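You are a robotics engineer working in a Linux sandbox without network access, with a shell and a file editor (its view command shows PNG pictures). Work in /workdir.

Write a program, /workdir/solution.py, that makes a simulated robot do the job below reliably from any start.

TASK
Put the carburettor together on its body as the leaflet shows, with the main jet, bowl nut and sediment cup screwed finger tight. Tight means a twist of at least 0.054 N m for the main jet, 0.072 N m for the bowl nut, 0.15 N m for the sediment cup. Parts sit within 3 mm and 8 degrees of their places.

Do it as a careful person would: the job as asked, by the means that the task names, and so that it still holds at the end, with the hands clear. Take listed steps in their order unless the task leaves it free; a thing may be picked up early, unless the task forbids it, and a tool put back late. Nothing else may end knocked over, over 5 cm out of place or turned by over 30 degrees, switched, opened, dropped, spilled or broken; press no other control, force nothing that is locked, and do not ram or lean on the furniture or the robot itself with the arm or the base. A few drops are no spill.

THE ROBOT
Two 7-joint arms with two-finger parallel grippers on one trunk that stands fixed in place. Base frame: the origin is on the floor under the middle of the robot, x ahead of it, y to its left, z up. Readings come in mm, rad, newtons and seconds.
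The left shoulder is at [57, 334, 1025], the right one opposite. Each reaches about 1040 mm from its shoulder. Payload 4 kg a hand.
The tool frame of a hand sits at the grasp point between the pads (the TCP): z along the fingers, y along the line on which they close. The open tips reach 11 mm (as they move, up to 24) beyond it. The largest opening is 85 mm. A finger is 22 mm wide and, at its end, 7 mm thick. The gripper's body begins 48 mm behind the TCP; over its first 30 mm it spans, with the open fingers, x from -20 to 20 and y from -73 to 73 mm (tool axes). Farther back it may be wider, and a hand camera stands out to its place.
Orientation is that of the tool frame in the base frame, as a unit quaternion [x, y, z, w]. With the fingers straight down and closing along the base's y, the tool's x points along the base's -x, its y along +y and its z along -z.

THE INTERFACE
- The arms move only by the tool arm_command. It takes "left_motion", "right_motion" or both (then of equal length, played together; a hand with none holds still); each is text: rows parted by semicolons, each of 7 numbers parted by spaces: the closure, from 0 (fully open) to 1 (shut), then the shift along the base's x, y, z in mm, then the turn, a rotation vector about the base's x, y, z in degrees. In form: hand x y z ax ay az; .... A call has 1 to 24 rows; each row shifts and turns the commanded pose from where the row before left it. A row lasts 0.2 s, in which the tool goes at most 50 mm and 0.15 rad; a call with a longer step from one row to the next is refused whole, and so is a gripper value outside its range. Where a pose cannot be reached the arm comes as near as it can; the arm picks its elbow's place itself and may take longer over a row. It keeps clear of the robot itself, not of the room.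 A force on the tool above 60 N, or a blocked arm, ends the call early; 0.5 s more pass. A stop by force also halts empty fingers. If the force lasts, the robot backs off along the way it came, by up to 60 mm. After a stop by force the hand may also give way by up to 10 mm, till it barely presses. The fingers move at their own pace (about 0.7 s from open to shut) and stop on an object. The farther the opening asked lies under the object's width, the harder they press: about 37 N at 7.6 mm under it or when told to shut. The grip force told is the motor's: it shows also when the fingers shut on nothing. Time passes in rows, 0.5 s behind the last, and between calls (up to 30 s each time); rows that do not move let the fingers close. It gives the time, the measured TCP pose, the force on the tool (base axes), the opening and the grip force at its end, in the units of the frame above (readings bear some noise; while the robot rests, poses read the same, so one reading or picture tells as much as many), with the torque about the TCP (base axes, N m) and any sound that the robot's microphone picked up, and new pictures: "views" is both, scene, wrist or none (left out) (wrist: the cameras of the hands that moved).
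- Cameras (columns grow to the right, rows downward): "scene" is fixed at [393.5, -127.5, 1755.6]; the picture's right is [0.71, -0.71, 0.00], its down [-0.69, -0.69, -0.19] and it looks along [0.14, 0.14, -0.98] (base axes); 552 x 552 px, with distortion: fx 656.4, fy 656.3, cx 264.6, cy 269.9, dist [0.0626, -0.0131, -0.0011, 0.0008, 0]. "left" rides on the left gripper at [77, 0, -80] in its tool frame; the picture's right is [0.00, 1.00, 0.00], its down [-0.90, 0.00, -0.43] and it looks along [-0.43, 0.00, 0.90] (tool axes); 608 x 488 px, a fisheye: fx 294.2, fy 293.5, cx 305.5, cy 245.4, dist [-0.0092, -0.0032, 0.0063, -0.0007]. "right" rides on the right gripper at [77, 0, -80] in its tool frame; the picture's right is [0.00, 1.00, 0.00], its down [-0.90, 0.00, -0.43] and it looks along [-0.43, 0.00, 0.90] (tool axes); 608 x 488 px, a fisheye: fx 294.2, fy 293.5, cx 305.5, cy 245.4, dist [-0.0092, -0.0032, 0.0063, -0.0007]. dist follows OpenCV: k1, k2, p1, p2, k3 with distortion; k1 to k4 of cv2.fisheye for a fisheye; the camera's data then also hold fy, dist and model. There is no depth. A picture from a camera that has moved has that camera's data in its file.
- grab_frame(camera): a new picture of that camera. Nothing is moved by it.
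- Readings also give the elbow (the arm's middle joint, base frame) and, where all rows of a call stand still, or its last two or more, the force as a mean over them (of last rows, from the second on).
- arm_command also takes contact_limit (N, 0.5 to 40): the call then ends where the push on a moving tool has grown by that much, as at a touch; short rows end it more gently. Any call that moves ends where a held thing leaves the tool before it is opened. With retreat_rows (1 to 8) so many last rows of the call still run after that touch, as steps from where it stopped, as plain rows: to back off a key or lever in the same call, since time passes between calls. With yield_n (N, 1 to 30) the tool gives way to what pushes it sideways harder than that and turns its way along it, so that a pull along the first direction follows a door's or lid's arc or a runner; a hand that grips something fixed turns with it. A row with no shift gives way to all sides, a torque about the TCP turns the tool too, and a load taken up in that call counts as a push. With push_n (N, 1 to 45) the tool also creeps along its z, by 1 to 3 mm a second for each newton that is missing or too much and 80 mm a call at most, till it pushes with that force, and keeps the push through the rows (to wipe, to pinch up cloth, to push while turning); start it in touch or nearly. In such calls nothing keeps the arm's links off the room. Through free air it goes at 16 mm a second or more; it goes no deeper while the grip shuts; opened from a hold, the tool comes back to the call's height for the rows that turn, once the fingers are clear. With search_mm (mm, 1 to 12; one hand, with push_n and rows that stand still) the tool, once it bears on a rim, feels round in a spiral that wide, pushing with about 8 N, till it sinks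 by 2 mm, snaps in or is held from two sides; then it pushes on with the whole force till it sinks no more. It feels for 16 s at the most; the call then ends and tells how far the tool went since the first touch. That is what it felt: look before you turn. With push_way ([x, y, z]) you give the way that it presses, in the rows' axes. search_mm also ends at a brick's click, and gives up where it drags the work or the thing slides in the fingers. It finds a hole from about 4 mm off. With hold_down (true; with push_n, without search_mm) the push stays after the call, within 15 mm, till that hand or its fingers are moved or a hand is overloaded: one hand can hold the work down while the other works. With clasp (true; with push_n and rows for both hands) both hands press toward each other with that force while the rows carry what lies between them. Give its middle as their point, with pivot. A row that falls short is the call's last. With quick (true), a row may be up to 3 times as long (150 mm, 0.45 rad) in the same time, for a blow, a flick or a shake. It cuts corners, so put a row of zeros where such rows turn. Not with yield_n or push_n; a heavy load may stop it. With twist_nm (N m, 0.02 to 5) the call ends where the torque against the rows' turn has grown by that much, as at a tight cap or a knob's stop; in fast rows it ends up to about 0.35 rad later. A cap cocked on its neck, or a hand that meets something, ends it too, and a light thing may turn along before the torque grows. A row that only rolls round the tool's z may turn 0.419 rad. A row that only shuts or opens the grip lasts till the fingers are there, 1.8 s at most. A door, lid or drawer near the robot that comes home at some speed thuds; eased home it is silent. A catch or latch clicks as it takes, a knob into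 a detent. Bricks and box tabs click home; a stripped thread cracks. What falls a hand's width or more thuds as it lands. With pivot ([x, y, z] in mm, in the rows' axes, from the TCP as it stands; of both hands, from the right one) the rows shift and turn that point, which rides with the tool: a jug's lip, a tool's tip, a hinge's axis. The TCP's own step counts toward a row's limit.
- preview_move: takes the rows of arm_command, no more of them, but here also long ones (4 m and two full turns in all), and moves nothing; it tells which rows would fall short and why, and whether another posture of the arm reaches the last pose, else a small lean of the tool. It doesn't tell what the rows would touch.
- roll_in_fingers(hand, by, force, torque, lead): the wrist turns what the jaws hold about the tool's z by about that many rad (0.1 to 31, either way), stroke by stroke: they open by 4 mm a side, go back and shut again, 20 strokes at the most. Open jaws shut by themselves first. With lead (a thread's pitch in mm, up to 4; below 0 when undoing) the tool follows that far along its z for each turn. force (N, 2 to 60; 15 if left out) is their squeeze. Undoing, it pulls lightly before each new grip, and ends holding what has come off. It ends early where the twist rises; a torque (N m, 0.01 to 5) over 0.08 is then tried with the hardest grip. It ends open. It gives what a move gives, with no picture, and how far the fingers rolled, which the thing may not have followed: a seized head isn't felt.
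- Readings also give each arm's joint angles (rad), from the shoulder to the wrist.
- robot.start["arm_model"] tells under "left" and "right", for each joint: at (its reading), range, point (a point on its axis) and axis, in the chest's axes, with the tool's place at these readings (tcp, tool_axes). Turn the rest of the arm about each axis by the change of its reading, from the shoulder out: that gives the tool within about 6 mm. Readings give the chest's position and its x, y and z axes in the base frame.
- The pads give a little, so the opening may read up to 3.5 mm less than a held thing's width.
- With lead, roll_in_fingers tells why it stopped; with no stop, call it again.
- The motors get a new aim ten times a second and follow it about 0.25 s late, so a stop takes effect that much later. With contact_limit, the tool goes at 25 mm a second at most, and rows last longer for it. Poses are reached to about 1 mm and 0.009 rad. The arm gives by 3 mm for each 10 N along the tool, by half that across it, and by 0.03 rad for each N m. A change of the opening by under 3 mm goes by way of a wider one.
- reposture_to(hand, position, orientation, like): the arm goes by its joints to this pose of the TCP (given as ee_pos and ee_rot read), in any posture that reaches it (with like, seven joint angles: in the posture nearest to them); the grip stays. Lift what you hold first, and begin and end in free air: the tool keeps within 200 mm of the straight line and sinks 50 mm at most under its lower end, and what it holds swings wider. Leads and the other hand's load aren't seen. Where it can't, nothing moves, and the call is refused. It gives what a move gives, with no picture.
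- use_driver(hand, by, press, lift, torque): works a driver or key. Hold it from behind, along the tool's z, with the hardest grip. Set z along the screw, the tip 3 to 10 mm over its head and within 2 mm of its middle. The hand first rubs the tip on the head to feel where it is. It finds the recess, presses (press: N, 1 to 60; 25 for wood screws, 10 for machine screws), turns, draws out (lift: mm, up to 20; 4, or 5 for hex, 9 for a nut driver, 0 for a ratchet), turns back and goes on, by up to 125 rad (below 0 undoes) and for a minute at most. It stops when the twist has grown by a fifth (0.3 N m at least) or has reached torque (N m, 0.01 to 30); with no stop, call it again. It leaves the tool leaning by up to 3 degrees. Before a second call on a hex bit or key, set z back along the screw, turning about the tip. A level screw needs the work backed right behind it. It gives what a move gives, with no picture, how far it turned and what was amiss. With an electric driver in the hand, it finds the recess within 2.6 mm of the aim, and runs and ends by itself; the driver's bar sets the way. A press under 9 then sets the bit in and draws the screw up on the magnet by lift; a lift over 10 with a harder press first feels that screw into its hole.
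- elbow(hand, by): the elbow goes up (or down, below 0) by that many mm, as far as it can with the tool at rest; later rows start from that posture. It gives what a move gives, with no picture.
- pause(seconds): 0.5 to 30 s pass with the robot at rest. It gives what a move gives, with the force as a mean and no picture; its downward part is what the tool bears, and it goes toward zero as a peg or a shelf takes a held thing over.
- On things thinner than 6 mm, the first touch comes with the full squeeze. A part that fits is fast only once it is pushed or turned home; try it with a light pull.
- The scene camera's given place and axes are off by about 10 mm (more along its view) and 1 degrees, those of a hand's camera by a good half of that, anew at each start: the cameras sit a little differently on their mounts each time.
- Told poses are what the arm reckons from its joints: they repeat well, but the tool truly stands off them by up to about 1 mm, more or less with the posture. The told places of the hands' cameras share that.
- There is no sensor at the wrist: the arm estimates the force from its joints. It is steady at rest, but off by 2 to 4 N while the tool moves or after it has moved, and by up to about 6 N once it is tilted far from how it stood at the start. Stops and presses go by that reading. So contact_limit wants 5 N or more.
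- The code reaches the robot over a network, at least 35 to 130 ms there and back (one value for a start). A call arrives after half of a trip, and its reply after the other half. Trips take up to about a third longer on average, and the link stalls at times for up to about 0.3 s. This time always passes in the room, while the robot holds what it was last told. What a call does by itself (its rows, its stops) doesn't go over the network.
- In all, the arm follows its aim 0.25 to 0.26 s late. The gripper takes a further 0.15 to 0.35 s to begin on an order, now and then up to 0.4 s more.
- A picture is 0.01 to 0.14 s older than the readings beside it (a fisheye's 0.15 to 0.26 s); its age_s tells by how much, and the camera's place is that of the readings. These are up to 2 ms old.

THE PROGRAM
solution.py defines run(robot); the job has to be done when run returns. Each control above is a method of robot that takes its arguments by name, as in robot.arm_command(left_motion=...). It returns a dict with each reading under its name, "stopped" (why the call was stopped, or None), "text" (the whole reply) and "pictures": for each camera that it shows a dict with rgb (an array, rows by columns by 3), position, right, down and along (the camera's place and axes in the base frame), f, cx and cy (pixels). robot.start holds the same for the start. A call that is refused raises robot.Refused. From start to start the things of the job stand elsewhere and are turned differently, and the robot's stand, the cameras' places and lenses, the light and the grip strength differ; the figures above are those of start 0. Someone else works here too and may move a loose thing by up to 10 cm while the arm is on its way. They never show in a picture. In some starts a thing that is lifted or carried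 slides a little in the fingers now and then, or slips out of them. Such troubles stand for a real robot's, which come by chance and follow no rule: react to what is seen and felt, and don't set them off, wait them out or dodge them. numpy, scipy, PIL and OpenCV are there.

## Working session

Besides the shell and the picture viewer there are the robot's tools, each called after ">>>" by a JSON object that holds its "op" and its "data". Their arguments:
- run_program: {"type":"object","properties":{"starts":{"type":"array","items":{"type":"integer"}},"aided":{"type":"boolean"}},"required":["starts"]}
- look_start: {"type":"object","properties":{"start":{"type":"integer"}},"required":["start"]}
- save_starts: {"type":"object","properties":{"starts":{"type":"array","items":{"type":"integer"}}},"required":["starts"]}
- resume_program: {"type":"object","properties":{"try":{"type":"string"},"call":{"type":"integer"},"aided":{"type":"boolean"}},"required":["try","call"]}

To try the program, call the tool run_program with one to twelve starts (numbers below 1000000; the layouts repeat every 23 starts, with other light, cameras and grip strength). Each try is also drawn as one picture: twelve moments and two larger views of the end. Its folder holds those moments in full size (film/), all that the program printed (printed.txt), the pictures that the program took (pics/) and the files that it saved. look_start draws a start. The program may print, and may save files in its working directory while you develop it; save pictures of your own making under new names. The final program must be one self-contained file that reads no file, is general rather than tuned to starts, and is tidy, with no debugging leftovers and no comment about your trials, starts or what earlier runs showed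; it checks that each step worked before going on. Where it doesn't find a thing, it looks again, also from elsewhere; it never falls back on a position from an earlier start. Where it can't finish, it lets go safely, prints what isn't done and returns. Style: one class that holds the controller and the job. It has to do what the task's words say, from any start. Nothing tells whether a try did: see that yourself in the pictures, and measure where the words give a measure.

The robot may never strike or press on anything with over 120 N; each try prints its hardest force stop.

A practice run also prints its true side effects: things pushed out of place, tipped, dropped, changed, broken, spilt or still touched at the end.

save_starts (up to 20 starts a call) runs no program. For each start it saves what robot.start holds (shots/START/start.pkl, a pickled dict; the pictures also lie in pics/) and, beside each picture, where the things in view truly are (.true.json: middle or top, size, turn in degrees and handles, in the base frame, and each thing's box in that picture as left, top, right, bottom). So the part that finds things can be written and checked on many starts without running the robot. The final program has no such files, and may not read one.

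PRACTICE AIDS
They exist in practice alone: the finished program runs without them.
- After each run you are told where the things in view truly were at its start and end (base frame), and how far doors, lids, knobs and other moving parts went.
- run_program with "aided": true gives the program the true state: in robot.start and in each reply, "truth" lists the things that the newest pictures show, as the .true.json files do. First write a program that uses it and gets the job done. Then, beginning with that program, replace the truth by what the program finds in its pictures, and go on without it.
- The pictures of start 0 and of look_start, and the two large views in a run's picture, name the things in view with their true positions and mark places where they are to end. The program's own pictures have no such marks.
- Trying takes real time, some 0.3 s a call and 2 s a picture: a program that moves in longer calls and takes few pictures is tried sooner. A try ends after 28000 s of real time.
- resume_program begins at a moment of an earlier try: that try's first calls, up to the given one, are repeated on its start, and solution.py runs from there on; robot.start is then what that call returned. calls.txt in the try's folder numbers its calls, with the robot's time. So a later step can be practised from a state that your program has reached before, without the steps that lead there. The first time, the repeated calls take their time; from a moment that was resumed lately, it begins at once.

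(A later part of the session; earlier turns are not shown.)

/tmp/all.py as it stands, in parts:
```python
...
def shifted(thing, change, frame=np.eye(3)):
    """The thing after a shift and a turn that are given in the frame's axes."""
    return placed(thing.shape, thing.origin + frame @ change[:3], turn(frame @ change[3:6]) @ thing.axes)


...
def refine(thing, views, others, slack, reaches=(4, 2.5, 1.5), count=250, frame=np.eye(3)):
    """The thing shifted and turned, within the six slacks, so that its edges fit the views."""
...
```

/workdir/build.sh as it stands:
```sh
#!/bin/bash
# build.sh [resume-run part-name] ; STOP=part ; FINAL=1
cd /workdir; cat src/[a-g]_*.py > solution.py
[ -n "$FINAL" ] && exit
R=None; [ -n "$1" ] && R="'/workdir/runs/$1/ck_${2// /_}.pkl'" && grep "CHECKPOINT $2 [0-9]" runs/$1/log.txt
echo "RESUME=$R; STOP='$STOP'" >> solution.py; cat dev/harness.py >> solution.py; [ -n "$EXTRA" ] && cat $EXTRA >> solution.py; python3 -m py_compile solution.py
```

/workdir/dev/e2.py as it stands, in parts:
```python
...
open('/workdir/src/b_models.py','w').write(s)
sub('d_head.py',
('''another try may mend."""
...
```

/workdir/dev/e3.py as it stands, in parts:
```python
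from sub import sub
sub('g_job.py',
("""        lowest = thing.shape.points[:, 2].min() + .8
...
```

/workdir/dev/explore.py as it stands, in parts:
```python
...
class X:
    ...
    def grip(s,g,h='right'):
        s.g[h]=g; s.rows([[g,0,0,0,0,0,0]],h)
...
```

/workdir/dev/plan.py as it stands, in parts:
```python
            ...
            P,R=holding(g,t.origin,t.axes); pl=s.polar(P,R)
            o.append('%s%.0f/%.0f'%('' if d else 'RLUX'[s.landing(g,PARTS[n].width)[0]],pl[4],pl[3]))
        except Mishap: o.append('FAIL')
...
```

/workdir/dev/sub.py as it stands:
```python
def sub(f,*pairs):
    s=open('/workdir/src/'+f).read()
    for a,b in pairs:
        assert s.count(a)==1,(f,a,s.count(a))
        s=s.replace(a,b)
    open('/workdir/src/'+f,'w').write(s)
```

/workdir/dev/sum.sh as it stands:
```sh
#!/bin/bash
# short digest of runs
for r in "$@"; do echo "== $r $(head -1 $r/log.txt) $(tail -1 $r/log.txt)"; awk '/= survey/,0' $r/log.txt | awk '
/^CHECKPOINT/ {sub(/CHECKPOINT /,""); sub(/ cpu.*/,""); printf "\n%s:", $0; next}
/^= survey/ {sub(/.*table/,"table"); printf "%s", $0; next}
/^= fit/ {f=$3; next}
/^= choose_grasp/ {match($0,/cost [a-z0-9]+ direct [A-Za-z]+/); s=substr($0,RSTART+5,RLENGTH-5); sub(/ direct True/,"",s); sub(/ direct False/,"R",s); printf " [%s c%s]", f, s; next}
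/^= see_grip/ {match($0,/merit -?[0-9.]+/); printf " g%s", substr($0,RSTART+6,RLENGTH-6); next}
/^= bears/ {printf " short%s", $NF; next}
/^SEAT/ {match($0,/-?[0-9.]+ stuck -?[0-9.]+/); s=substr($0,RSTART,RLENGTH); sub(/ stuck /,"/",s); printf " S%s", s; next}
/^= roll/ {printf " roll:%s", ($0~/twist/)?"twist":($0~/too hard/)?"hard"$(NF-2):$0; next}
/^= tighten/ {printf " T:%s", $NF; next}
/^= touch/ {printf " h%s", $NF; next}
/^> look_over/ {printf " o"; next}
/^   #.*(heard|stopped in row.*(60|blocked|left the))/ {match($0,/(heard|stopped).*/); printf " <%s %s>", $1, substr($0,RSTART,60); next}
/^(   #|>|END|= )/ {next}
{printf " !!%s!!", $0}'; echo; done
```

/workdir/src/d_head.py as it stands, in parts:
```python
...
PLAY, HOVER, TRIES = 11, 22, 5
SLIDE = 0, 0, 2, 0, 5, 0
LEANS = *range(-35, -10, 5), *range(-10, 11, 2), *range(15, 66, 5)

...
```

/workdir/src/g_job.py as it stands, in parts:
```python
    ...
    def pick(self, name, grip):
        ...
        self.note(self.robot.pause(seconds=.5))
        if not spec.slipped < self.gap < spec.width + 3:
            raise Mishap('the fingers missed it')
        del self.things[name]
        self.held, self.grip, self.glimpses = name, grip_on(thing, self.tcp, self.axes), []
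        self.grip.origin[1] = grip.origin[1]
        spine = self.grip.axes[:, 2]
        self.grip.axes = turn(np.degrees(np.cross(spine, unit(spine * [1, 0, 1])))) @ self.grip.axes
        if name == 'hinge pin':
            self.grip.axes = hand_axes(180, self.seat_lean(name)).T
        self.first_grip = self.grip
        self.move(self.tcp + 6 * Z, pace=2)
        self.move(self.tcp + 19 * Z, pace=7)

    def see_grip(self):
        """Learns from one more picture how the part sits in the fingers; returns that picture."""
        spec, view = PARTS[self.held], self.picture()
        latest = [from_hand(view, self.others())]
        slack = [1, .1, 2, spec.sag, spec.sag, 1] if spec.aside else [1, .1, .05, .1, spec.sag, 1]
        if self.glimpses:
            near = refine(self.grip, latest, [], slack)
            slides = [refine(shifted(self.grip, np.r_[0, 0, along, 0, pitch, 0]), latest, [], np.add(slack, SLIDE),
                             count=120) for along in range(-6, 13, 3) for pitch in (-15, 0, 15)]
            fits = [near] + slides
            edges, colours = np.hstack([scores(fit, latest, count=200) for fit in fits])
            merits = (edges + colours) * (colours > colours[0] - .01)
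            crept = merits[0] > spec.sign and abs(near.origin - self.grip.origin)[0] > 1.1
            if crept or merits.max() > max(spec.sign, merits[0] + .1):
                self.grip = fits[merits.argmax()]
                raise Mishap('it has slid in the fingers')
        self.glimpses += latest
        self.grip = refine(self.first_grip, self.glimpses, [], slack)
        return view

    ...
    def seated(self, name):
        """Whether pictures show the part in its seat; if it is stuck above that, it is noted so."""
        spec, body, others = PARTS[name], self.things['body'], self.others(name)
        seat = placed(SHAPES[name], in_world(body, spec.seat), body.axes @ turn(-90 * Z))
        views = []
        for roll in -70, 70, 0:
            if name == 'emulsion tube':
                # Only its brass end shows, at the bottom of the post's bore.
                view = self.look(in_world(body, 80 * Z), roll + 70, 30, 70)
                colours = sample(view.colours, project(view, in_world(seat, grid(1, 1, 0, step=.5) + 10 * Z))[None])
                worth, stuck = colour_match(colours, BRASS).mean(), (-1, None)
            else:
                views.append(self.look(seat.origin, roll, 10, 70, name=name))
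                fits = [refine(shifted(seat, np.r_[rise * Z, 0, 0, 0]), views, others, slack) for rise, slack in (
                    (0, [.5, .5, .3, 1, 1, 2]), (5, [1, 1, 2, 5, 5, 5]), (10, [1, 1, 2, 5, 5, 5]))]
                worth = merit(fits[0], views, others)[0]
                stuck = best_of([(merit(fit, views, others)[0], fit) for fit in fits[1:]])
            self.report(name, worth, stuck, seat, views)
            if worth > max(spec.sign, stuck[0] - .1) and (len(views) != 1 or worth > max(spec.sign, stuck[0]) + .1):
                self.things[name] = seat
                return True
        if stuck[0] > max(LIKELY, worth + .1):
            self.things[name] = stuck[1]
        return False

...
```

View /workdir/v/a.png

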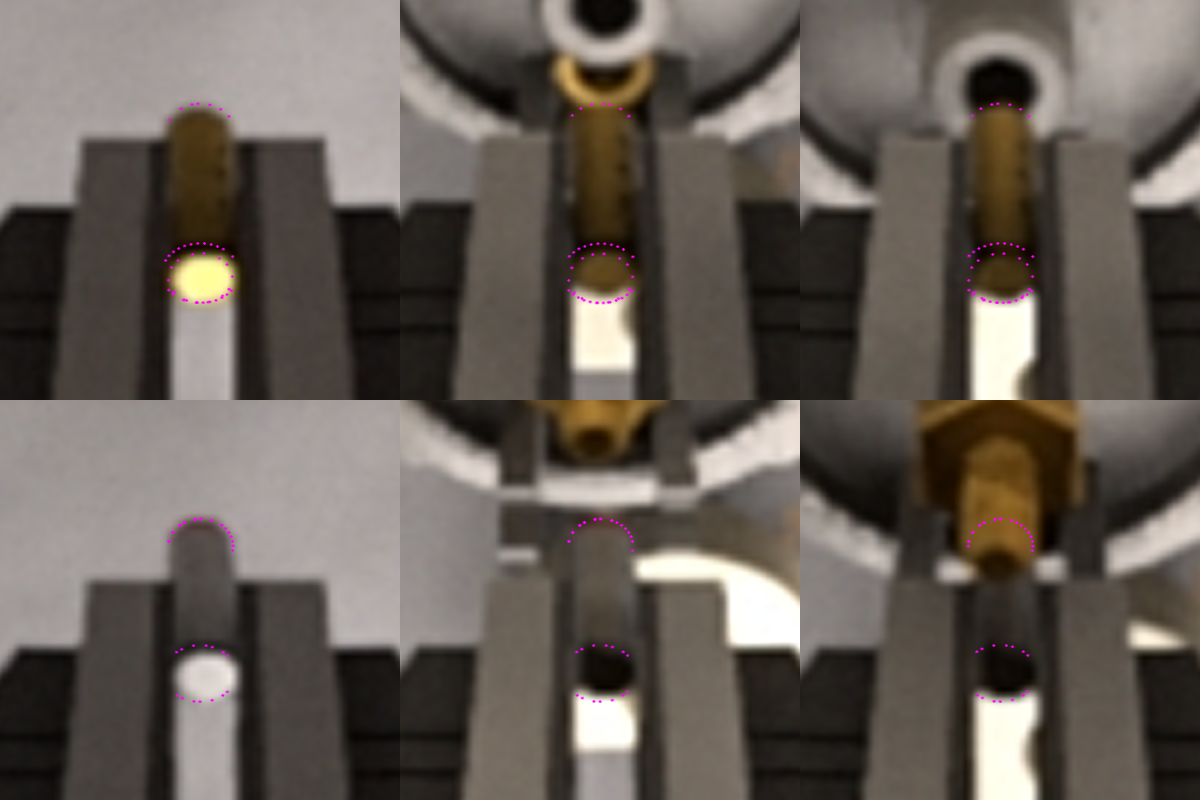

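```bash
cd /workdir/dev; cat > e.py <<'E'
from sub import sub
sub('g_job.py',
("""        slack = [1, .1, 2, spec.sag, spec.sag, 1] if spec.aside else [1, .1, .05, .1, spec.sag, 1]
        if self.glimpses:
            near = refine(self.grip, latest, [], slack)
            slides = [refine(shifted(self.grip, np.r_[0, 0, along, 0, pitch, 0]), latest, [], np.add(slack, SLIDE),
                             count=120) for along in range(-6, 13, 3) for pitch in (-15, 0, 15)]
            fits = [near] + slides
""","""        slack = np.array([.3, .1, 2, spec.sag, spec.sag, 1] if spec.aside else [.12, .1, .05, .1, spec.sag, 1])
        if self.glimpses:
            fits = [refine(self.grip, latest, [], slack + [1, 0, 0, 0, 0, 0])]
            fits += [refine(shifted(self.grip, np.r_[0, 0, along, 0, pitch, 0]), latest, [], slack + [1, 0, 2, 0, 5, 0],
                            count=120) for along in range(-6, 13, 3) for pitch in (-15, 0, 15)]
"""),
("abs(near.origin - self.grip.origin)[0] > 1.1","abs(fits[0].origin - self.grip.origin)[0] > 1.3"),
("""            if worth > max(spec.sign, stuck[0] - .1) and""","""            if name == 'hinge pin':
                stuck = stuck[0] - .1, stuck[1]
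            if worth > max(spec.sign, stuck[0] - .1) and"""))
sub('d_head.py',("SLIDE = 0, 0, 2, 0, 5, 0\n",""))
E
python3 e.py; sed -i "s/o.append('%s%.0f\/%.0f'%(''/o.append('%s%.0f\/%.0f'%(''/" plan.py; (python3 plan.py 0 > /tmp/o1 2>&1 &  python3 plan.py 1 >/tmp/o2 2>&1; wait); sort -n /tmp/o1 /tmp/o2
```

```text
 0       2/2      2/16     0/-39   R25/-26      0/15      0/-5       2/5      0/-5       2/4    L-0/14       0/3    R15/-3 7s
 1       0/5     0/-19      0/-1    R30/49       0/6     0/-42    R30/-3       0/8      0/21       4/3       0/5    R15/-5 24s
 2      2/-4      2/-7       0/1    R15/13      0/24     0/-31    R15/-2      0/-2    R10/56       6/5       0/5      6/-2 17s
 3      0/-5     0/-51      0/-3    0/-151      0/43       0/6    R15/-3       0/2      0/16      0/-2      0/-1     R8/-2 6s
 4    R-15/3     0/-24       0/5     0/-84      0/57       0/2      0/-1      0/-1   R-20/15      0/-3       0/3       0/4 4s
 5      0/-3  R-15/159      0/-2      0/74      0/14     0/-74    R15/-3       0/8     0/-84       0/4      0/-4     R25/4 22s
 6    R0/156      0/30       0/2      0/-3     0/-61     0/-70       0/4     0/-60     -2/23       0/5     0/-35      0/-2 34s
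 7      0/11      0/58      0/-4    R-20/5   10/-132     0/-65      0/-5       0/2     0/-17      0/-3      0/-4      0/-2 18s
 8       0/0     R0/11      0/-4      2/-9      0/68       0/4       0/5       0/5   R-10/-9    0/-124      0/-0      0/-2 5s
 9    R-6/72     0/-24   R-20/79       2/5     0/-27     0/-50       0/2     0/-15      0/28      0/-5      0/-6      0/-1 36s
10      0/-3     0/-17     R20/3      0/-2     0/-19     0/-37    R30/-2      0/-1      R8/8       0/2      0/-4     R6/-3 25s
11    L2/116      0/40      0/49    R-15/3      0/10     0/-21       0/4     0/-12     0/114      0/49       0/1       0/5 19s
12      0/-3      0/29      0/14    0/-106      0/16       0/5     R20/2       0/7     0/-14       8/0       0/5      0/-4 4s
13      2/52     0/-25      0/-4     0/-16      0/43      0/-3      0/-5      0/-1     0/-11      0/-5      0/-3       0/4 3s
14       0/2       0/1       0/1      0/-1       0/1     6/-25      0/-2     0/-11     0/-24      0/-3      0/-4    R15/-5 10s
15      0/-2     L0/76       0/2    0/-106     0/-72      0/57       0/4     2/-50      0/12     0/-21     2/-24       0/4 19s
16      0/-1     0/-72       0/2     -6/52     -2/33     0/-27      0/-0      0/-5     L15/8      0/-1      0/-2      0/-6 22s
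17       0/0      0/12       0/3    R0/-85       0/4       0/2     4/-34       0/1     0/-11   R50/-99      0/-2     R40/5 33s
18       0/2       0/2      0/-2     0/113      0/13     0/-16       0/4     0/-15      0/-2      0/-0      0/-5       0/3 14s
19       0/5     0/-28     0/118     0/-25     0/-15       0/6       0/2     0/-46      FAIL       0/9     0/-19      0/-2 13s
20      0/-2       0/8   R-20/-0    2/-150      0/37     0/-46      0/-2       0/1     0/-28       0/1      0/-4      0/-1 19s
21     R-6/3       0/2   R-20/66      0/-4     0/-14     0/-68     0/-23      0/-2     0/-16    0/-150       0/0       0/5 20s
22       0/4      0/20       0/4      8/32      0/16     0/-54    R15/-2       0/1   R-6/150       0/3      0/-2       2/0 21s
```

```bash
cd /workdir; ./build.sh
```

```text
(no output)
```

>>> {"op": "run_program", "data": {"starts": [1,3,5,6,8,10,11,15,17,19], "aided": true}}

```text
start 1: the program ran to its end; ended at 1414 s after 672 calls; force stops 0; side effects: none; picture: runs/033_start1/film.png
truly, at the start (base frame, mm): emulsion tube middle [601.0, -49.0, 750.0], turned 122.0 degrees; float needle middle [568.0, -97.0, 750.0], turned 54.0 degrees; float middle [678.0, 240.0, 748.0], turned -143.0 degrees; hinge pin middle [667.0, -152.0, 755.0], turned -68.0 degrees; bowl seal middle [728.0, -239.0, 759.0], turned -36.0 degrees; float bowl middle [929.0, -261.0, 755.0], turned 102.0 degrees; fibre washer middle [545.0, 90.0, 761.0], turned -41.0 degrees; fuel strainer middle [663.0, 7.0, 751.0], turned 42.0 degrees; cup seal middle [605.0, 38.0, 761.0], turned -41.0 degrees; main jet middle [447.0, -14.0, 754.0], turned 110.0 degrees; bowl nut middle [502.0, -79.0, 745.0], turned 21.0 degrees; sediment cup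 middle [851.0, -319.0, 756.0], turned -124.0 degrees; jet board middle [543.0, 58.0, 750.0], turned -41.0 degrees; notched rest middle [666.0, -152.0, 747.0], turned -68.0 degrees; seal board middle [728.0, -239.0, 749.0], turned -36.0 degrees
truly, at the end (base frame, mm): float needle middle [703.0, -81.0, 804.0], turned 79.0 degrees; float middle [713.0, -70.0, 814.0], turned -44.0 degrees; bowl seal middle [714.0, -70.0, 801.0], turned 41.0 degrees; float bowl middle [714.0, -70.0, 817.0], turned 56.0 degrees; fibre washer middle [714.0, -70.0, 833.0], turned -50.0 degrees; fuel strainer middle [762.0, -119.0, 811.0], turned 97.0 degrees; cup seal middle [762.0, -119.0, 801.0], turned -27.0 degrees; main jet middle [714.0, -71.0, 829.0], turned 136.0 degrees; bowl nut middle [714.0, -71.0, 840.0], turned 170.0 degrees; sediment cup middle [762.0, -119.0, 819.0], turned 178.0 degrees; carburettor leaflet middle [914.0, -7.0, 873.0], turned -47.0 degrees; notched rest middle [666.0, -152.0, 747.0], turned -68.0 degrees; seal board middle [728.0, -239.0, 749.0], turned -36.0 degrees; jet board middle [543.0, 58.0, 750.0], turned -41.0 degrees; door middle [188.0, 754.0, 999.0], turned to 0.0 degrees (shut 0.0, open 100.0)
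truly, parts that move: door turns from 0 (shut) to 100 (open) degrees: 0 at the start, 0 to 0 on the way, 0 at the end

start 3: the program did not end by itself; ended at 77 s after 49 calls; force stops 0; side effects: none; picture: runs/033_start3/film.png
truly, at the start (base frame, mm): emulsion tube middle [499.0, -98.0, 750.0], turned -17.0 degrees; float needle middle [494.0, -67.0, 750.0], turned -62.0 degrees; float middle [456.0, -37.0, 748.0], turned 134.0 degrees; hinge pin middle [553.0, -53.0, 755.0], turned -18.0 degrees; bowl seal middle [732.0, -252.0, 759.0], turned -60.0 degrees; float bowl middle [840.0, -161.0, 755.0], turned -100.0 degrees; fibre washer middle [495.0, 130.0, 761.0], turned -41.0 degrees; fuel strainer middle [606.0, -67.0, 751.0], turned -116.0 degrees; cup seal middle [556.0, 78.0, 761.0], turned -41.0 degrees; main jet middle [607.0, 16.0, 754.0], turned 131.0 degrees; bowl nut middle [362.0, 70.0, 745.0], turned -141.0 degrees; sediment cup middle [831.0, -270.0, 756.0], turned -127.0 degrees; jet board middle [493.0, 98.0, 750.0], turned -41.0 degrees; notched rest middle [552.0, -54.0, 747.0], turned -18.0 degrees
truly, at the end (base frame, mm): emulsion tube middle [499.0, -98.0, 750.0], turned -17.0 degrees; float needle middle [494.0, -67.0, 750.0], turned -62.0 degrees; float middle [456.0, -37.0, 748.0], turned 134.0 degrees; hinge pin middle [553.0, -53.0, 755.0], turned -18.0 degrees; bowl seal middle [732.0, -252.0, 759.0], turned -60.0 degrees; float bowl middle [840.0, -161.0, 755.0], turned -100.0 degrees; fibre washer middle [495.0, 130.0, 761.0], turned -41.0 degrees; fuel strainer middle [606.0, -67.0, 751.0], turned -116.0 degrees; cup seal middle [556.0, 78.0, 761.0], turned -41.0 degrees; main jet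 middle [607.0, 16.0, 754.0], turned 131.0 degrees; bowl nut middle [362.0, 70.0, 745.0], turned -141.0 degrees; sediment cup middle [831.0, -270.0, 756.0], turned -127.0 degrees; jet board middle [493.0, 98.0, 750.0], turned -41.0 degrees; notched rest middle [552.0, -54.0, 747.0], turned -18.0 degrees; carburettor leaflet middle [846.0, 62.0, 873.0], turned -45.0 degrees

start 5: the program ran to its end; ended at 657 s after 259 calls; force stops 0; side effects: float carb leaflet is still touched; picture: runs/033_start5/film.png
truly, at the start (base frame, mm): emulsion tube middle [611.0, -93.0, 750.0], turned 70.0 degrees; float needle middle [414.0, 111.0, 750.0], turned -71.0 degrees; float middle [460.0, 229.0, 748.0], turned 60.0 degrees; hinge pin middle [626.0, -135.0, 755.0], turned -57.0 degrees; bowl seal middle [739.0, -271.0, 759.0], turned -70.0 degrees; float bowl middle [858.0, -344.0, 755.0], turned -154.0 degrees; fibre washer middle [505.0, 80.0, 761.0], turned -39.0 degrees; fuel strainer middle [658.0, -234.0, 751.0], turned -107.0 degrees; cup seal middle [568.0, 30.0, 761.0], turned -39.0 degrees; main jet middle [596.0, 214.0, 754.0], turned 57.0 degrees; bowl nut middle [726.0, -151.0, 745.0], turned 21.0 degrees; sediment cup middle [908.0, -228.0, 756.0], turned 20.0 degrees; jet board middle [505.0, 47.0, 750.0], turned -39.0 degrees; notched rest middle [625.0, -136.0, 747.0], turned -57.0 degrees; seal board middle [739.0, -271.0, 749.0], turned -70.0 degrees; carburettor leaflet middle [821.0, 61.0, 873.0], turned -49.0 degrees
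truly, at the end (base frame, mm): emulsion tube middle [678.0, -35.0, 804.0], turned 103.0 degrees; float needle middle [414.0, 111.0, 750.0], turned -71.0 degrees; float middle [460.0, 229.0, 748.0], turned 60.0 degrees; hinge pin middle [626.0, -135.0, 755.0], turned -57.0 degrees; bowl seal middle [739.0, -271.0, 759.0], turned -70.0 degrees; float bowl middle [858.0, -344.0, 755.0], turned -154.0 degrees; fibre washer middle [505.0, 80.0, 761.0], turned -39.0 degrees; fuel strainer middle [658.0, -234.0, 751.0], turned -107.0 degrees; cup seal middle [568.0, 30.0, 761.0], turned -39.0 degrees; main jet middle [596.0, 214.0, 754.0], turned 57.0 degrees; bowl nut middle [726.0, -151.0, 745.0], turned 21.0 degrees; sediment cup middle [908.0, -228.0, 756.0], turned 20.0 degrees; carburettor leaflet middle [840.0, 85.0, 873.0], turned -45.0 degrees; seal board middle [739.0, -271.0, 749.0], turned -70.0 degrees; notched rest middle [625.0, -136.0, 747.0], turned -57.0 degrees; jet board middle [505.0, 47.0, 750.0], turned -39.0 degrees

start 6: the program ran to its end; ended at 1510 s after 520 calls; force stops 0; side effects: none; picture: runs/033_start6/film.png
truly, at the start (base frame, mm): emulsion tube middle [460.0, -152.0, 750.0], turned -150.0 degrees; float needle middle [323.0, -28.0, 750.0], turned 111.0 degrees; float middle [539.0, 125.0, 748.0], turned -71.0 degrees; hinge pin middle [272.0, -43.0, 755.0], turned -97.0 degrees; bowl seal middle [310.0, -364.0, 759.0], turned -76.0 degrees; float bowl middle [310.0, -504.0, 755.0], turned -171.0 degrees; fibre washer middle [401.0, 99.0, 761.0], turned -98.0 degrees; fuel strainer middle [239.0, 59.0, 751.0], turned 120.0 degrees; cup seal middle [390.0, 20.0, 761.0], turned -98.0 degrees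; main jet middle [312.0, -243.0, 754.0], turned -101.0 degrees; bowl nut middle [254.0, -136.0, 745.0], turned 159.0 degrees; sediment cup middle [308.0, -154.0, 756.0], turned -167.0 degrees; carburettor leaflet middle [585.0, -203.0, 873.0], turned -87.0 degrees; seal board middle [310.0, -364.0, 749.0], turned -76.0 degrees; jet board middle [372.0, 83.0, 750.0], turned -98.0 degrees
truly, at the end (base frame, mm): emulsion tube middle [405.0, -155.0, 804.0], turned -56.0 degrees; float needle middle [323.0, -28.0, 750.0], turned 111.0 degrees; float middle [539.0, 125.0, 748.0], turned -71.0 degrees; hinge pin middle [272.0, -43.0, 755.0], turned -97.0 degrees; bowl seal middle [310.0, -364.0, 759.0], turned -76.0 degrees; float bowl middle [308.0, -503.0, 755.0], turned -171.0 degrees; fibre washer middle [401.0, 99.0, 761.0], turned -98.0 degrees; fuel strainer middle [239.0, 59.0, 751.0], turned 120.0 degrees; cup seal middle [390.0, 20.0, 761.0], turned -98.0 degrees; main jet middle [312.0, -243.0, 754.0], turned -101.0 degrees; bowl nut middle [254.0, -136.0, 745.0], turned 159.0 degrees; sediment cup middle [308.0, -154.0, 756.0], turned -167.0 degrees; seal board middle [310.0, -364.0, 749.0], turned -76.0 degrees; carburettor leaflet middle [585.0, -203.0, 873.0], turned -87.0 degrees; door lever middle [616.0, 511.0, 1021.0], turned to -0.0 degrees (shut 0.0, open 40.0); notched rest middle [271.0, -43.0, 747.0], turned -97.0 degrees
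truly, parts that move: door lever turns from 0 (shut) to 40 (open) degrees: -0 at the start, -0 to -0 on the way, -0 at the end

start 8: the program ran to its end; ended at 1509 s after 716 calls; force stops 0; side effects: none; picture: runs/033_start8/film.png
truly, at the start (base frame, mm): emulsion tube middle [408.0, -367.0, 750.0], turned 164.0 degrees; float needle middle [283.0, -715.0, 750.0], turned -64.0 degrees; float middle [435.0, -437.0, 748.0], turned -93.0 degrees; hinge pin middle [293.0, -577.0, 755.0], turned -70.0 degrees; bowl seal middle [344.0, -812.0, 759.0], turned -98.0 degrees; float bowl middle [511.0, -880.0, 755.0], turned -126.0 degrees; fibre washer middle [356.0, -355.0, 761.0], turned -90.0 degrees; fuel strainer middle [474.0, -512.0, 751.0], turned -28.0 degrees; cup seal middle [356.0, -435.0, 761.0], turned -90.0 degrees; main jet middle [362.0, -531.0, 760.0], turned 67.0 degrees; bowl nut middle [230.0, -463.0, 745.0], turned 161.0 degrees; sediment cup middle [248.0, -629.0, 756.0], turned -10.0 degrees; door lever middle [616.0, 112.0, 1021.0], turned to -0.0 degrees (shut 0.0, open 40.0); carburettor leaflet middle [594.0, -570.0, 873.0], turned -90.0 degrees; jet board middle [330.0, -375.0, 750.0], turned -90.0 degrees; notched rest middle [292.0, -578.0, 747.0], turned -70.0 degrees
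truly, at the end (base frame, mm): emulsion tube middle [405.0, -555.0, 804.0], turned 169.0 degrees; float needle middle [390.0, -555.0, 804.0], turned 11.0 degrees; float middle [406.0, -555.0, 814.0], turned -89.0 degrees; hinge pin middle [386.0, -555.0, 819.0], turned 90.0 degrees; bowl seal middle [405.0, -555.0, 801.0], turned -2.0 degrees; float bowl middle [405.0, -555.0, 817.0], turned -82.0 degrees; fibre washer middle [405.0, -555.0, 833.0], turned -94.0 degrees; fuel strainer middle [405.0, -622.0, 811.0], turned 130.0 degrees; cup seal middle [405.0, -623.0, 801.0], turned -70.0 degrees; main jet middle [405.0, -555.0, 829.0], turned 52.0 degrees; bowl nut middle [405.0, -555.0, 840.0], turned -18.0 degrees; sediment cup middle [405.0, -623.0, 819.0], turned 37.0 degrees; carburettor leaflet middle [594.0, -570.0, 873.0], turned -90.0 degrees; notched rest middle [292.0, -578.0, 747.0], turned -70.0 degrees; seal board middle [344.0, -812.0, 749.0], turned -98.0 degrees; jet board middle [330.0, -375.0, 750.0], turned -90.0 degrees
truly, parts that move: door lever turns from 0 (shut) to 40 (open) degrees: -0 at the start, -0 to -0 on the way, -0 at the end; door turns from 0 (shut) to 100 (open) degrees: 0 at the start, 0 to 0 on the way, 0 at the end

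start 10: the program ran to its end; ended at 1436 s after 661 calls; force stops 0; side effects: none; picture: runs/033_start10/film.png
truly, at the start (base frame, mm): emulsion tube middle [511.0, 166.0, 750.0], turned -95.0 degrees; float needle middle [851.0, -111.0, 750.0], turned -92.0 degrees; float middle [560.0, 185.0, 748.0], turned -46.0 degrees; hinge pin middle [533.0, -109.0, 755.0], turned -84.0 degrees; bowl seal middle [636.0, -171.0, 759.0], turned -24.0 degrees; float bowl middle [930.0, -239.0, 755.0], turned -176.0 degrees; fibre washer middle [498.0, 100.0, 761.0], turned -47.0 degrees; fuel strainer middle [563.0, 86.0, 751.0], turned -58.0 degrees; cup seal middle [553.0, 41.0, 761.0], turned -47.0 degrees; main jet middle [378.0, 226.0, 754.0], turned 133.0 degrees; bowl nut middle [585.0, 231.0, 745.0], turned -156.0 degrees; sediment cup middle [812.0, -269.0, 756.0], turned 52.0 degrees; door lever middle [357.0, 585.0, 1021.0], turned to -0.0 degrees (shut 0.0, open 40.0); notched rest middle [533.0, -109.0, 747.0], turned -84.0 degrees; light switch rocker middle [662.0, 379.0, 1243.0], turned to 7.0 degrees (shut -7.0, open 7.0); seal board middle [636.0, -171.0, 749.0], turned -24.0 degrees
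truly, at the end (base frame, mm): float middle [679.0, -35.0, 814.0], turned -45.0 degrees; bowl seal middle [678.0, -35.0, 801.0], turned 45.0 degrees; float bowl middle [679.0, -35.0, 817.0], turned 140.0 degrees; fibre washer middle [678.0, -35.0, 833.0], turned -50.0 degrees; fuel strainer middle [727.0, -83.0, 811.0], turned -53.0 degrees; cup seal middle [727.0, -83.0, 801.0], turned -34.0 degrees; main jet middle [679.0, -35.0, 829.0], turned 135.0 degrees; bowl nut middle [679.0, -35.0, 840.0], turned -141.0 degrees; sediment cup middle [727.0, -83.0, 819.0], turned -14.0 degrees; carburettor leaflet middle [823.0, 87.0, 873.0], turned -45.0 degrees; seal board middle [636.0, -171.0, 749.0], turned -24.0 degrees; notched rest middle [533.0, -110.0, 747.0], turned -84.0 degrees; door lever middle [357.0, 585.0, 1021.0], turned to -0.0 degrees (shut 0.0, open 40.0); jet board middle [493.0, 67.0, 750.0], turned -47.0 degrees; light switch rocker middle [662.0, 379.0, 1243.0], turned to 7.0 degrees (shut -7.0, open 7.0)
truly, parts that move: door lever turns from 0 (shut) to 40 (open) degrees: -0 at the start, -0 to -0 on the way, -0 at the end; light switch rocker turns from -7 (shut) to 7 (open) degrees: 7 at the start, 7 to 7 on the way, 7 at the end

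start 11: the program ran to its end; ended at 1562 s after 849 calls; force stops 0; side effects: none; picture: runs/033_start11/film.png
truly, at the start (base frame, mm): emulsion tube middle [334.0, -376.0, 743.0], turned -166.0 degrees; float needle middle [469.0, -263.0, 750.0], turned -2.0 degrees; float middle [243.0, -289.0, 748.0], turned 140.0 degrees; hinge pin middle [321.0, -444.0, 755.0], turned -104.0 degrees; bowl seal middle [379.0, -690.0, 759.0], turned -72.0 degrees; float bowl middle [255.0, -535.0, 755.0], turned -82.0 degrees; fibre washer middle [394.0, -252.0, 761.0], turned -89.0 degrees; fuel strainer middle [461.0, -320.0, 751.0], turned 100.0 degrees; cup seal middle [395.0, -332.0, 761.0], turned -89.0 degrees; main jet middle [316.0, -496.0, 754.0], turned 37.0 degrees; bowl nut middle [466.0, -195.0, 745.0], turned 102.0 degrees; sediment cup middle [419.0, -596.0, 756.0], turned 38.0 degrees; door lever middle [616.0, 212.0, 1021.0], turned to -0.0 degrees (shut 0.0, open 40.0); seal board middle [379.0, -690.0, 749.0], turned -72.0 degrees; carburettor leaflet middle [599.0, -423.0, 873.0], turned -90.0 degrees; jet board middle [369.0, -273.0, 750.0], turned -89.0 degrees
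truly, at the end (base frame, mm): emulsion tube middle [405.0, -455.0, 804.0], turned -147.0 degrees; float middle [405.0, -455.0, 814.0], turned -90.0 degrees; hinge pin middle [321.0, -444.0, 755.0], turned -104.0 degrees; bowl seal middle [379.0, -690.0, 759.0], turned -72.0 degrees; float bowl middle [255.0, -535.0, 755.0], turned -82.0 degrees; fibre washer middle [394.0, -252.0, 761.0], turned -89.0 degrees; fuel strainer middle [461.0, -320.0, 751.0], turned 100.0 degrees; cup seal middle [395.0, -332.0, 761.0], turned -89.0 degrees; main jet middle [405.0, -455.0, 829.0], turned 30.0 degrees; bowl nut middle [466.0, -195.0, 745.0], turned 102.0 degrees; sediment cup middle [419.0, -596.0, 756.0], turned 38.0 degrees; notched rest middle [320.0, -444.0, 747.0], turned -104.0 degrees; jet board middle [369.0, -273.0, 750.0], turned -89.0 degrees; seal board middle [379.0, -690.0, 749.0], turned -72.0 degrees; carburettor leaflet middle [599.0, -423.0, 873.0], turned -90.0 degrees; door middle [616.0, 500.0, 999.0], turned to 0.0 degrees (shut 0.0, open 100.0)
truly, parts that move: door lever turns from 0 (shut) to 40 (open) degrees: -0 at the start, -0 to -0 on the way, -0 at the end; door turns from 0 (shut) to 100 (open) degrees: 0 at the start, 0 to 0 on the way, 0 at the end

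start 15: the program ran to its end; ended at 1383 s after 653 calls; force stops 0; side effects: none; picture: runs/033_start15/film.png
truly, at the start (base frame, mm): emulsion tube middle [341.0, 5.0, 750.0], turned 178.0 degrees; float needle middle [403.0, -235.0, 750.0], turned 27.0 degrees; float middle [550.0, 188.0, 748.0], turned -171.0 degrees; hinge pin middle [320.0, -35.0, 755.0], turned -113.0 degrees; bowl seal middle [321.0, -228.0, 759.0], turned -105.0 degrees; float bowl middle [574.0, -438.0, 755.0], turned -168.0 degrees; fibre washer middle [461.0, 100.0, 761.0], turned -92.0 degrees; fuel strainer middle [385.0, -76.0, 751.0], turned 87.0 degrees; cup seal middle [458.0, 20.0, 761.0], turned -92.0 degrees; main jet middle [462.0, -18.0, 746.0], turned -147.0 degrees; bowl nut middle [349.0, 167.0, 745.0], turned 102.0 degrees; sediment cup middle [346.0, -97.0, 756.0], turned -87.0 degrees; carburettor leaflet middle [621.0, -141.0, 873.0], turned -87.0 degrees; jet board middle [434.0, 81.0, 750.0], turned -92.0 degrees; seal board middle [321.0, -228.0, 749.0], turned -105.0 degrees; notched rest middle [319.0, -35.0, 747.0], turned -113.0 degrees
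truly, at the end (base frame, mm): emulsion tube middle [455.0, -105.0, 804.0], turned 126.0 degrees; float needle middle [439.0, -105.0, 804.0], turned 11.0 degrees; float middle [455.0, -105.0, 814.0], turned -91.0 degrees; hinge pin middle [435.0, -105.0, 819.0], turned -91.0 degrees; bowl seal middle [455.0, -105.0, 801.0], turned 94.0 degrees; float bowl middle [455.0, -105.0, 817.0], turned -160.0 degrees; fibre washer middle [455.0, -105.0, 833.0], turned -94.0 degrees; fuel strainer middle [455.0, -173.0, 811.0], turned -34.0 degrees; cup seal middle [455.0, -173.0, 801.0], turned -107.0 degrees; main jet middle [455.0, -105.0, 829.0], turned 149.0 degrees; bowl nut middle [455.0, -105.0, 840.0], turned -110.0 degrees; sediment cup middle [455.0, -173.0, 819.0], turned -139.0 degrees; carburettor leaflet middle [621.0, -141.0, 873.0], turned -87.0 degrees; seal board middle [321.0, -228.0, 749.0], turned -105.0 degrees; notched rest middle [319.0, -35.0, 747.0], turned -113.0 degrees; jet board middle [434.0, 81.0, 750.0], turned -92.0 degrees

start 17: the program ran to its end; ended at 958 s after 392 calls; force stops 0; side effects: float carb tube on the floor; picture: runs/033_start17/film.png
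truly, at the start (base frame, mm): emulsion tube middle [555.0, 162.0, 750.0], turned -175.0 degrees; float needle middle [582.0, -10.0, 750.0], turned -146.0 degrees; float middle [645.0, -108.0, 748.0], turned -132.0 degrees; hinge pin middle [573.0, -78.0, 755.0], turned -60.0 degrees; bowl seal middle [678.0, -214.0, 759.0], turned -70.0 degrees; float bowl middle [772.0, -120.0, 755.0], turned 23.0 degrees; fibre washer middle [503.0, 100.0, 761.0], turned -45.0 degrees; fuel strainer middle [619.0, 12.0, 746.0], turned -135.0 degrees; cup seal middle [559.0, 43.0, 761.0], turned -45.0 degrees; main jet middle [420.0, -1.0, 754.0], turned 24.0 degrees; bowl nut middle [499.0, -48.0, 745.0], turned 52.0 degrees; sediment cup middle [966.0, -146.0, 756.0], turned 45.0 degrees; notched rest middle [573.0, -79.0, 747.0], turned -60.0 degrees; light switch rocker middle [662.0, 379.0, 1243.0], turned to 7.0 degrees (shut -7.0, open 7.0); jet board middle [499.0, 67.0, 750.0], turned -45.0 degrees; door lever middle [357.0, 585.0, 1021.0], turned to -0.0 degrees (shut 0.0, open 40.0)
truly, at the end (base frame, mm): float middle [645.0, -108.0, 748.0], turned -132.0 degrees; hinge pin middle [573.0, -78.0, 755.0], turned -60.0 degrees; bowl seal middle [678.0, -214.0, 759.0], turned -70.0 degrees; float bowl middle [772.0, -120.0, 755.0], turned 23.0 degrees; fibre washer middle [503.0, 100.0, 761.0], turned -45.0 degrees; fuel strainer middle [619.0, 12.0, 746.0], turned -135.0 degrees; cup seal middle [559.0, 43.0, 761.0], turned -45.0 degrees; main jet middle [420.0, -1.0, 754.0], turned 24.0 degrees; bowl nut middle [499.0, -48.0, 745.0], turned 52.0 degrees; sediment cup middle [966.0, -146.0, 756.0], turned 45.0 degrees; door lever middle [357.0, 585.0, 1021.0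], turned to -0.0 degrees (shut 0.0, open 40.0); seal board middle [678.0, -214.0, 749.0], turned -70.0 degrees; light switch rocker middle [662.0, 379.0, 1243.0], turned to 7.0 degrees (shut -7.0, open 7.0)
truly, parts that move: light switch rocker turns from -7 (shut) to 7 (open) degrees: 7 at the start, 7 to 7 on the way, 7 at the end; door lever turns from 0 (shut) to 40 (open) degrees: -0 at the start, -0 to -0 on the way, -0 at the end; door turns from 0 (shut) to 100 (open) degrees: 0 at the start, 0 to 0 on the way, 0 at the end

start 19: the program ran to its end; ended at 515 s after 263 calls; force stops 0; side effects: none; picture: runs/033_start19/film.png
truly, at the start (base frame, mm): emulsion tube middle [484.0, 151.0, 750.0], turned -166.0 degrees; float needle middle [573.0, -5.0, 750.0], turned 30.0 degrees; float middle [363.0, -197.0, 748.0], turned -80.0 degrees; hinge pin middle [351.0, -114.0, 755.0], turned -68.0 degrees; bowl seal middle [393.0, -374.0, 759.0], turned -86.0 degrees; float bowl middle [510.0, -353.0, 755.0], turned 19.0 degrees; fibre washer middle [461.0, 64.0, 761.0], turned -91.0 degrees; fuel strainer middle [546.0, -62.0, 751.0], turned 108.0 degrees; cup seal middle [460.0, -16.0, 761.0], turned -91.0 degrees; main jet middle [385.0, 210.0, 754.0], turned 121.0 degrees; bowl nut middle [426.0, -122.0, 745.0], turned 95.0 degrees; sediment cup middle [418.0, -483.0, 756.0], turned -15.0 degrees; door lever middle [716.0, 511.0, 1021.0], turned to -0.0 degrees (shut 0.0, open 40.0); jet board middle [434.0, 44.0, 750.0], turned -91.0 degrees; notched rest middle [351.0, -115.0, 747.0], turned -68.0 degrees; carburettor leaflet middle [695.0, -171.0, 873.0], turned -91.0 degrees
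truly, at the end (base frame, mm): emulsion tube middle [505.0, -155.0, 804.0], turned 155.0 degrees; float needle middle [573.0, -5.0, 750.0], turned 30.0 degrees; float middle [363.0, -197.0, 748.0], turned -80.0 degrees; hinge pin middle [351.0, -114.0, 755.0], turned -68.0 degrees; bowl seal middle [393.0, -374.0, 759.0], turned -86.0 degrees; float bowl middle [510.0, -353.0, 755.0], turned 19.0 degrees; fibre washer middle [461.0, 64.0, 761.0], turned -91.0 degrees; fuel strainer middle [546.0, -62.0, 751.0], turned 108.0 degrees; cup seal middle [460.0, -16.0, 761.0], turned -91.0 degrees; main jet middle [505.0, -155.0, 829.0], turned 88.0 degrees; bowl nut middle [426.0, -122.0, 745.0], turned 95.0 degrees; sediment cup middle [418.0, -483.0, 756.0], turned -15.0 degrees; notched rest middle [351.0, -115.0, 747.0], turned -68.0 degrees; jet board middle [434.0, 44.0, 750.0], turned -91.0 degrees; seal board middle [393.0, -374.0, 749.0], turned -86.0 degrees; carburettor leaflet middle [695.0, -171.0, 873.0], turned -91.0 degrees
truly, parts that move: door lever turns from 0 (shut) to 40 (open) degrees: -0 at the start, -0 to -0 on the way, -0 at the end
```

```bash
cd /workdir; dev/sum.sh runs/033_* | cut -c1-900; tail -5 runs/033_start3/log.txt | cut -c1-200; cat runs/033_start3/printed.txt | tail
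```

```text
== runs/033_start1 BEGIN 02:12:22 END cpu 209 real 2405
table 740.16 missing []
emulsion tube 50: [0.38 c0] g0.24 g0.15 g0.16 short7.5 g0.20 short8.3 g0.18 short9.5 g0.17 S0.78/-1.00
main jet 108: [0.32 c1] g0.28 g0.22 g0.21 roll:twist T:True h0.35
float needle 154: [0.34 c0] g0.27 g0.24 g0.11 S0.24/0.26 S0.24/0.18
float 188: [0.23 c71R] g0.41 [0.58 c3] g0.53 g0.49 g0.52 S0.54/0.53 S0.52/0.51
hinge pin 251: [0.21 c0] g0.23 !!hinge pin: it has slid in the fingers!! [0.34 c5] g0.37 g0.34 g0.42 S0.23/0.16 S0.23/0.21
bowl seal 316: [0.65 c16] g0.56 g0.55 g0.54 S0.56/0.55 S0.54/0.53
float bowl 353: [0.43 c70R] g0.47 [0.45 c0] g0.33 g0.30 g0.30 S0.47/0.47 S0.43/0.43
fibre washer 416: [0.54 c1] g0.44 g0.34 g0.33 S0.56/0.57 S0.53/0.53
bowl nut 453: [0.42 c1] g0.51 g0.40 g0.31 roll:twist T:True h-0.55
fuel strainer 516: [0.40 c5] g0.34 g0.29 g0.30 S0.40/0.40 S0.39/0.38
cup seal 552: [0.59 c0] g0.56 g0.50 g0.45 S0.48/0.46 S0.43/0.43
sediment cup 595: [0.55 c55R] g0.33 [0.40 c4] g0.33 g0.25 g0.23 roll:twist T:True h0.49 !!The carburettor is together.!!
== runs/033_start10 BEGIN 02:13:06 END cpu 187 real 2402
table 739.76 missing []
emulsion tube 50: [0.34 c0] g0.19 g0.19 g0.18 S0.84/-1.00
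main jet 83: [0.29 c0] g0.25 g0.21 g0.19 short0.3 roll:twist T:True h0.40
float needle 128: [0.29 c62R] g0.22 [0.35 c0] g0.38 g0.37 g0.10 S0.29/0.25 S0.24/0.22
float 190: [0.51 c0] g0.55 g0.47 g0.50 short23.9 g0.52 S0.59/0.60 S0.54/0.55
hinge pin 238: [0.26 c0] g0.26 g0.26 g0.28 short0.1 S0.27/0.29 S0.26/0.24
bowl seal 279: [0.66 c16] g0.57 g0.46 g0.43 S0.57/0.57 S0.54/0.54
float bowl 313: [0.46 c70R] g0.46 [0.47 c0] g0.40 g0.33 g0.31 short0.5 S0.47/0.48 S0.42/0.39
fibre washer 372: [0.54 c1] g0.45 g0.41 g0.34 S0.58/0.59 S0.54/0.54
bowl nut 414: [0.48 c63R] g0.41 [0.43 c1] g0.47 g0.42 g0.36 short-0.1 roll:twist T:True h-0.20
fuel strainer 502: [0.35 c16] g0.27 g0.30 g0.28 S0.35/0.35 S0.33/0.34
cup seal 540: [0.61 c0] g0.56 g0.44 g0.45 S0.53/0.53 S0.45/0.42
sediment cup 583: [0.43 c46R] g0.34 [0.36 c0] g0.28 g0.22 g0.18 short0.2 roll:twist T:True h0.20 !!The carburettor is together.!!
== runs/033_start11 BEGIN 02:13:05 END cpu 322 real 2508
table 740.16 missing []
emulsion tube 54: [0.32 c134R] [0.32 c131R] g0.07 [0.35 c71R] [0.35 c71R] g0.11 [0.38 c0] g0.27 g0.14 g0.18 S0.83/-1.00
main jet 139: [0.32 c1] g0.25 g0.20 g0.20 roll:twist T:True h0.20
float needle 185: [0.30 c1] g0.35 g0.26 g0.18 S0.32/0.29 S0.30/0.29
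float 224: [0.52 c55R] g0.49 [0.57 c3] g0.50 g0.51 g0.55 short8.1 g0.53 S0.54/0.58 S0.51/0.54
hinge pin 290: [0.24 cinf direct None] !!hinge pin: the hand cannot get at it!! [0.25 cinf direct None] !!hinge pin: the hand cannot get at it!! [0.26 cinf direct None] !!hinge pin: the hand cannot get at it!! o o o o o o o o o o o o o [0.26 cinf direct None] !!hinge pin: the hand cannot get at it!! o o o o o o o o o o o o o o [0.24 cinf direct None] !!hinge pin: the hand cannot get at it!! o o o o o o o o o o o o o o [0.23 cinf direct None] !!hinge pin: the hand cannot get at it!! o o o o o o o o o o o o o o [0.24 cinf direct None] !!hinge pin: the hand cannot get at it!!
== runs/033_start15 BEGIN 02:12:16 END cpu 224 real 2356
table 739.96 missing []
emulsion tube 51: [0.36 c0] g0.12 g0.21 g0.18 S0.84/-1.00
main jet 83: [0.25 c133R] g0.16 [0.32 c43R] g0.33 [0.31 c0] g0.23 g0.19 g0.20 short0.4 roll:twist T:True h0.30
float needle 181: [0.39 c0] g0.44 g0.37 g0.13 S0.25/0.25 S0.22/0.21
float 216: [0.52 c3] g0.40 g0.43 g0.43 S0.48/0.45 S0.51/0.51
hinge pin 255: [0.28 c2] g0.35 g0.36 g0.41 S0.21/0.23 S0.20/0.21
bowl seal 291: [0.64 c19] g0.59 <#313 stopped in row 5 (right hand): the held thing left the tool;> !!bowl seal: it slipped out of the fingers!! o [0.63 c5] !!bowl seal: the fingers missed it!! [0.63 c0] g0.62 g0.61 g0.60 S0.27/0.45 S0.33/0.38
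float bowl 378: [0.41 c0] g0.29 g0.32 g0.33 short6.7 g0.31 short0.5 S0.44/0.45 S0.44/0.43
fibre washer 426: [0.54 c2] g0.47 g0.33 g0.32 S0.58/0.58 S0.58/0.57
bowl nut 464: [0.46 c0] g0.47 g0.39 g0.35 roll:twist T:True h-0.30
fuel strainer 524: [0.37 c2] g0.22 g0.29 g0.27 short0.3 S0.34/0.37 S0.34/0.39
cup seal 565: [0.61 c1] g0.55 g0.49 g0.43 S0.49/0.48 S0.47/0.45
sediment cup 605: [0.41 c0] g0.34 g0.22 g0.20 short0.3 roll:twist T:True h0.30 !!The carburettor is together.!!
== runs/033_start17 BEGIN 02:12:22 END cpu 493 real 1982
table 739.46 missing []
emulsion tube 49: [0.35 c0] g0.26 <#70 heard: thud | stopped in row 14 (right hand): the held thing> !!emulsion tube: it slipped out of the fingers!! S-0.60/-1.00 S-0.58/-1.00 S-0.56/-1.00 o [0.32 c62R] [0.32 c140R] g0.18 <#112 stopped in row 18 (right hand): the held thing left the tool> !!emulsion tube: it slipped out of the fingers!! [0.33 c60R] [0.33 c71R] !!emulsion tube: it has been moved!! [0.34 c71R] [0.34 c62R] !!emulsion tube: the fingers met something!! [0.33 c71R] [0.33 c71R] !!emulsion tube: it slipped out of the fingers!! [0.34 c72R] [0.34 c71R] g0.14 <#194 heard: thud, thud> o o o o o o o o o o o o o o o o o o o o o o o o o o o o !!emulsion tube: it is not to be found!! !!Not put in: emulsion tube, main jet, float needle, float, hinge pin, bowl seal, float bowl, fibre washer, bowl nut, fuel strainer, cup seal, sediment cup!!
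== runs/033_start19 BEGIN 02:13:49 END cpu 146 real 1157
table 739.76 missing []
emulsion tube 49: [0.33 c0] g0.23 g0.24 g0.20 short9.2 g0.24 short9.9 g0.22 short9.9 g0.21 S0.83/-1.00
main jet 102: [0.30 c1] g0.22 g0.20 g0.17 short0.5 roll:twist T:True h0.30
float needle 150: [0.24 c0] !!float needle: the fingers missed it!! [0.25 c0] !!float needle: the fingers missed it!! [0.25 c0] !!float needle: the fingers missed it!! [0.24 c0] !!float needle: it has been moved!! [0.24 c1] !!float needle: the fingers missed it!! [0.25 c1] !!float needle: the fingers missed it!! [0.26 c1] !!float needle: it has been moved!!
== runs/033_start3 BEGIN 02:12:22 = fit 0.54 fibre washer at [495.53 131.37 761.84] tilt 0 | err [0.5 1.4 0.8] true tilt 0

== runs/033_start5 BEGIN 02:12:57 END cpu 409 real 1622
table 740.06 missing ['main jet']
emulsion tube 49: [0.37 c0] g0.25 g0.17 g0.17 S0.82/-1.00
main jet 83: o o o o o o o o o [0.23 c87R] !!main jet: it has been moved!! [0.22 c97R] !!main jet: it has been moved!! [0.25 c88R] !!main jet: it has been moved!! o [0.20 c103R] !!main jet: it has been moved!! [0.21 c112R] !!main jet: it has been moved!! o [0.21 c111R] !!main jet: the fingers met something!! o o [0.22 c97R] !!main jet: it has been moved!!
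== runs/033_start6 BEGIN 02:13:08 END cpu 839 real 2710
table 739.96 missing []
emulsion tube 51: [0.23 c17] !!emulsion tube: it has been moved!! [0.26 c54R] g0.10 [0.41 c0] g0.18 g0.29 g0.31 S-0.68/-1.00 S0.04/-1.00 S-0.07/-1.00 !!emulsion tube: it is not in its seat!! S-0.70/-1.00 S0.20/-1.00 S0.07/-1.00 o o o o o o o o o o o o o o [-0.01 c158R] [-0.01 c158R] !!emulsion tube: the fingers missed it!! o o o o o o o o o o o o o o o o o o o o o o [0.22 c91R] [0.22 c147R] !!emulsion tube: the fingers missed it!! <#472 stopped in row 3 (right hand): the held thing left the tool;> [0.26 c147R] [0.26 c101R] !!emulsion tube: it has been moved!! [0.21 c158R] [0.21 c158R] !!emulsion tube: the fingers missed it!! [0.22 c158R] [0.22 c158R] !!emulsion tube: the fingers missed it!!
== runs/033_start8 BEGIN 02:13:56 END cpu 272 real 2452
table 739.46 missing []
emulsion tube 51: [0.39 c0] g0.23 g0.21 g0.18 S0.88/-1.00
main jet 84: [0.23 c57R] !!main jet: it has been moved!! [0.31 c72R] !!main jet: it has been moved!! [0.31 c82R] g0.30 [0.31 c1] g0.15 g0.22 g0.19 short1.0 roll:= roll ('main jet', 5.499999999999999)  the grip shut on nothing T:True h0.40
float needle 194: [0.22 c0] g0.34 g0.36 g0.10 S0.27/0.26 S0.24/0.26
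float 229: [0.55 c0] g0.56 g0.48 g0.50 S0.57/0.57 S0.54/0.55
hinge pin 266: [0.24 c2] g0.37 g0.16 g0.26 short5.4 g0.23 short5.4 g0.23 short5.4 g0.25 short3.1 g0.26 short2.6 g0.26 short2.7 !!hinge pin: it does not go in!! [0.37 c5] g0.51 g0.37 g0.38 S0.25/0.22 S0.23/0.24
bowl seal 366: [0.67 c16] g0.57 g0.48 g0.47 S0.56/0.57 S0.56/0.57
float bowl 400: [0.46 c0] g0.34 g0.32 g0.28 short1.8 S0.47/0.44 S0.42/0.41
fibre washer 440: o [0.57 c1] g0.42 g0.38 g0.36 short1.0 S0.58/0.59 S0.52/0.52
bowl nut 493: [0.38 c48R] g0.46 [0.40 c1] g0.37 g0.46 g0.35 short0.8 roll:twist T:True h0.00
fuel strainer 586: [0.36 c13] g0.27 g0.27 g0.31 short0.3 S0.36/0.35 S0.37/0.38
cup seal 622: [0.61 c0] g0.55 g0.52 g0.43 S0.47/0.47 S0.42/0.41
sediment cup 664: [0.41 c0] g0.28 g0.21 g0.18 short0.8 roll:twist T:True h0.10 !!The carburettor is together.!!
= fit -0.00 float at [ 663.11 -119.36  748.66] tilt 0 | err [207.1 -82.4   0.7] true tilt 0
= fit 0.44 float at [456.62 -36.35 748.62] tilt 0 | err [0.6 0.7 0.6] true tilt 0
= fit 0.52 bowl seal at [ 733.   -251.67  760.  ] tilt 0 | err [1.  0.3 1. ] true tilt 0
= fit 0.59 cup seal at [556.44  79.6  761.82] tilt 0 | err [0.4 1.6 0.8] true tilt 0
= fit 0.54 fibre washer at [495.53 131.37 761.84] tilt 0 | err [0.5 1.4 0.8] true tilt 0
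```

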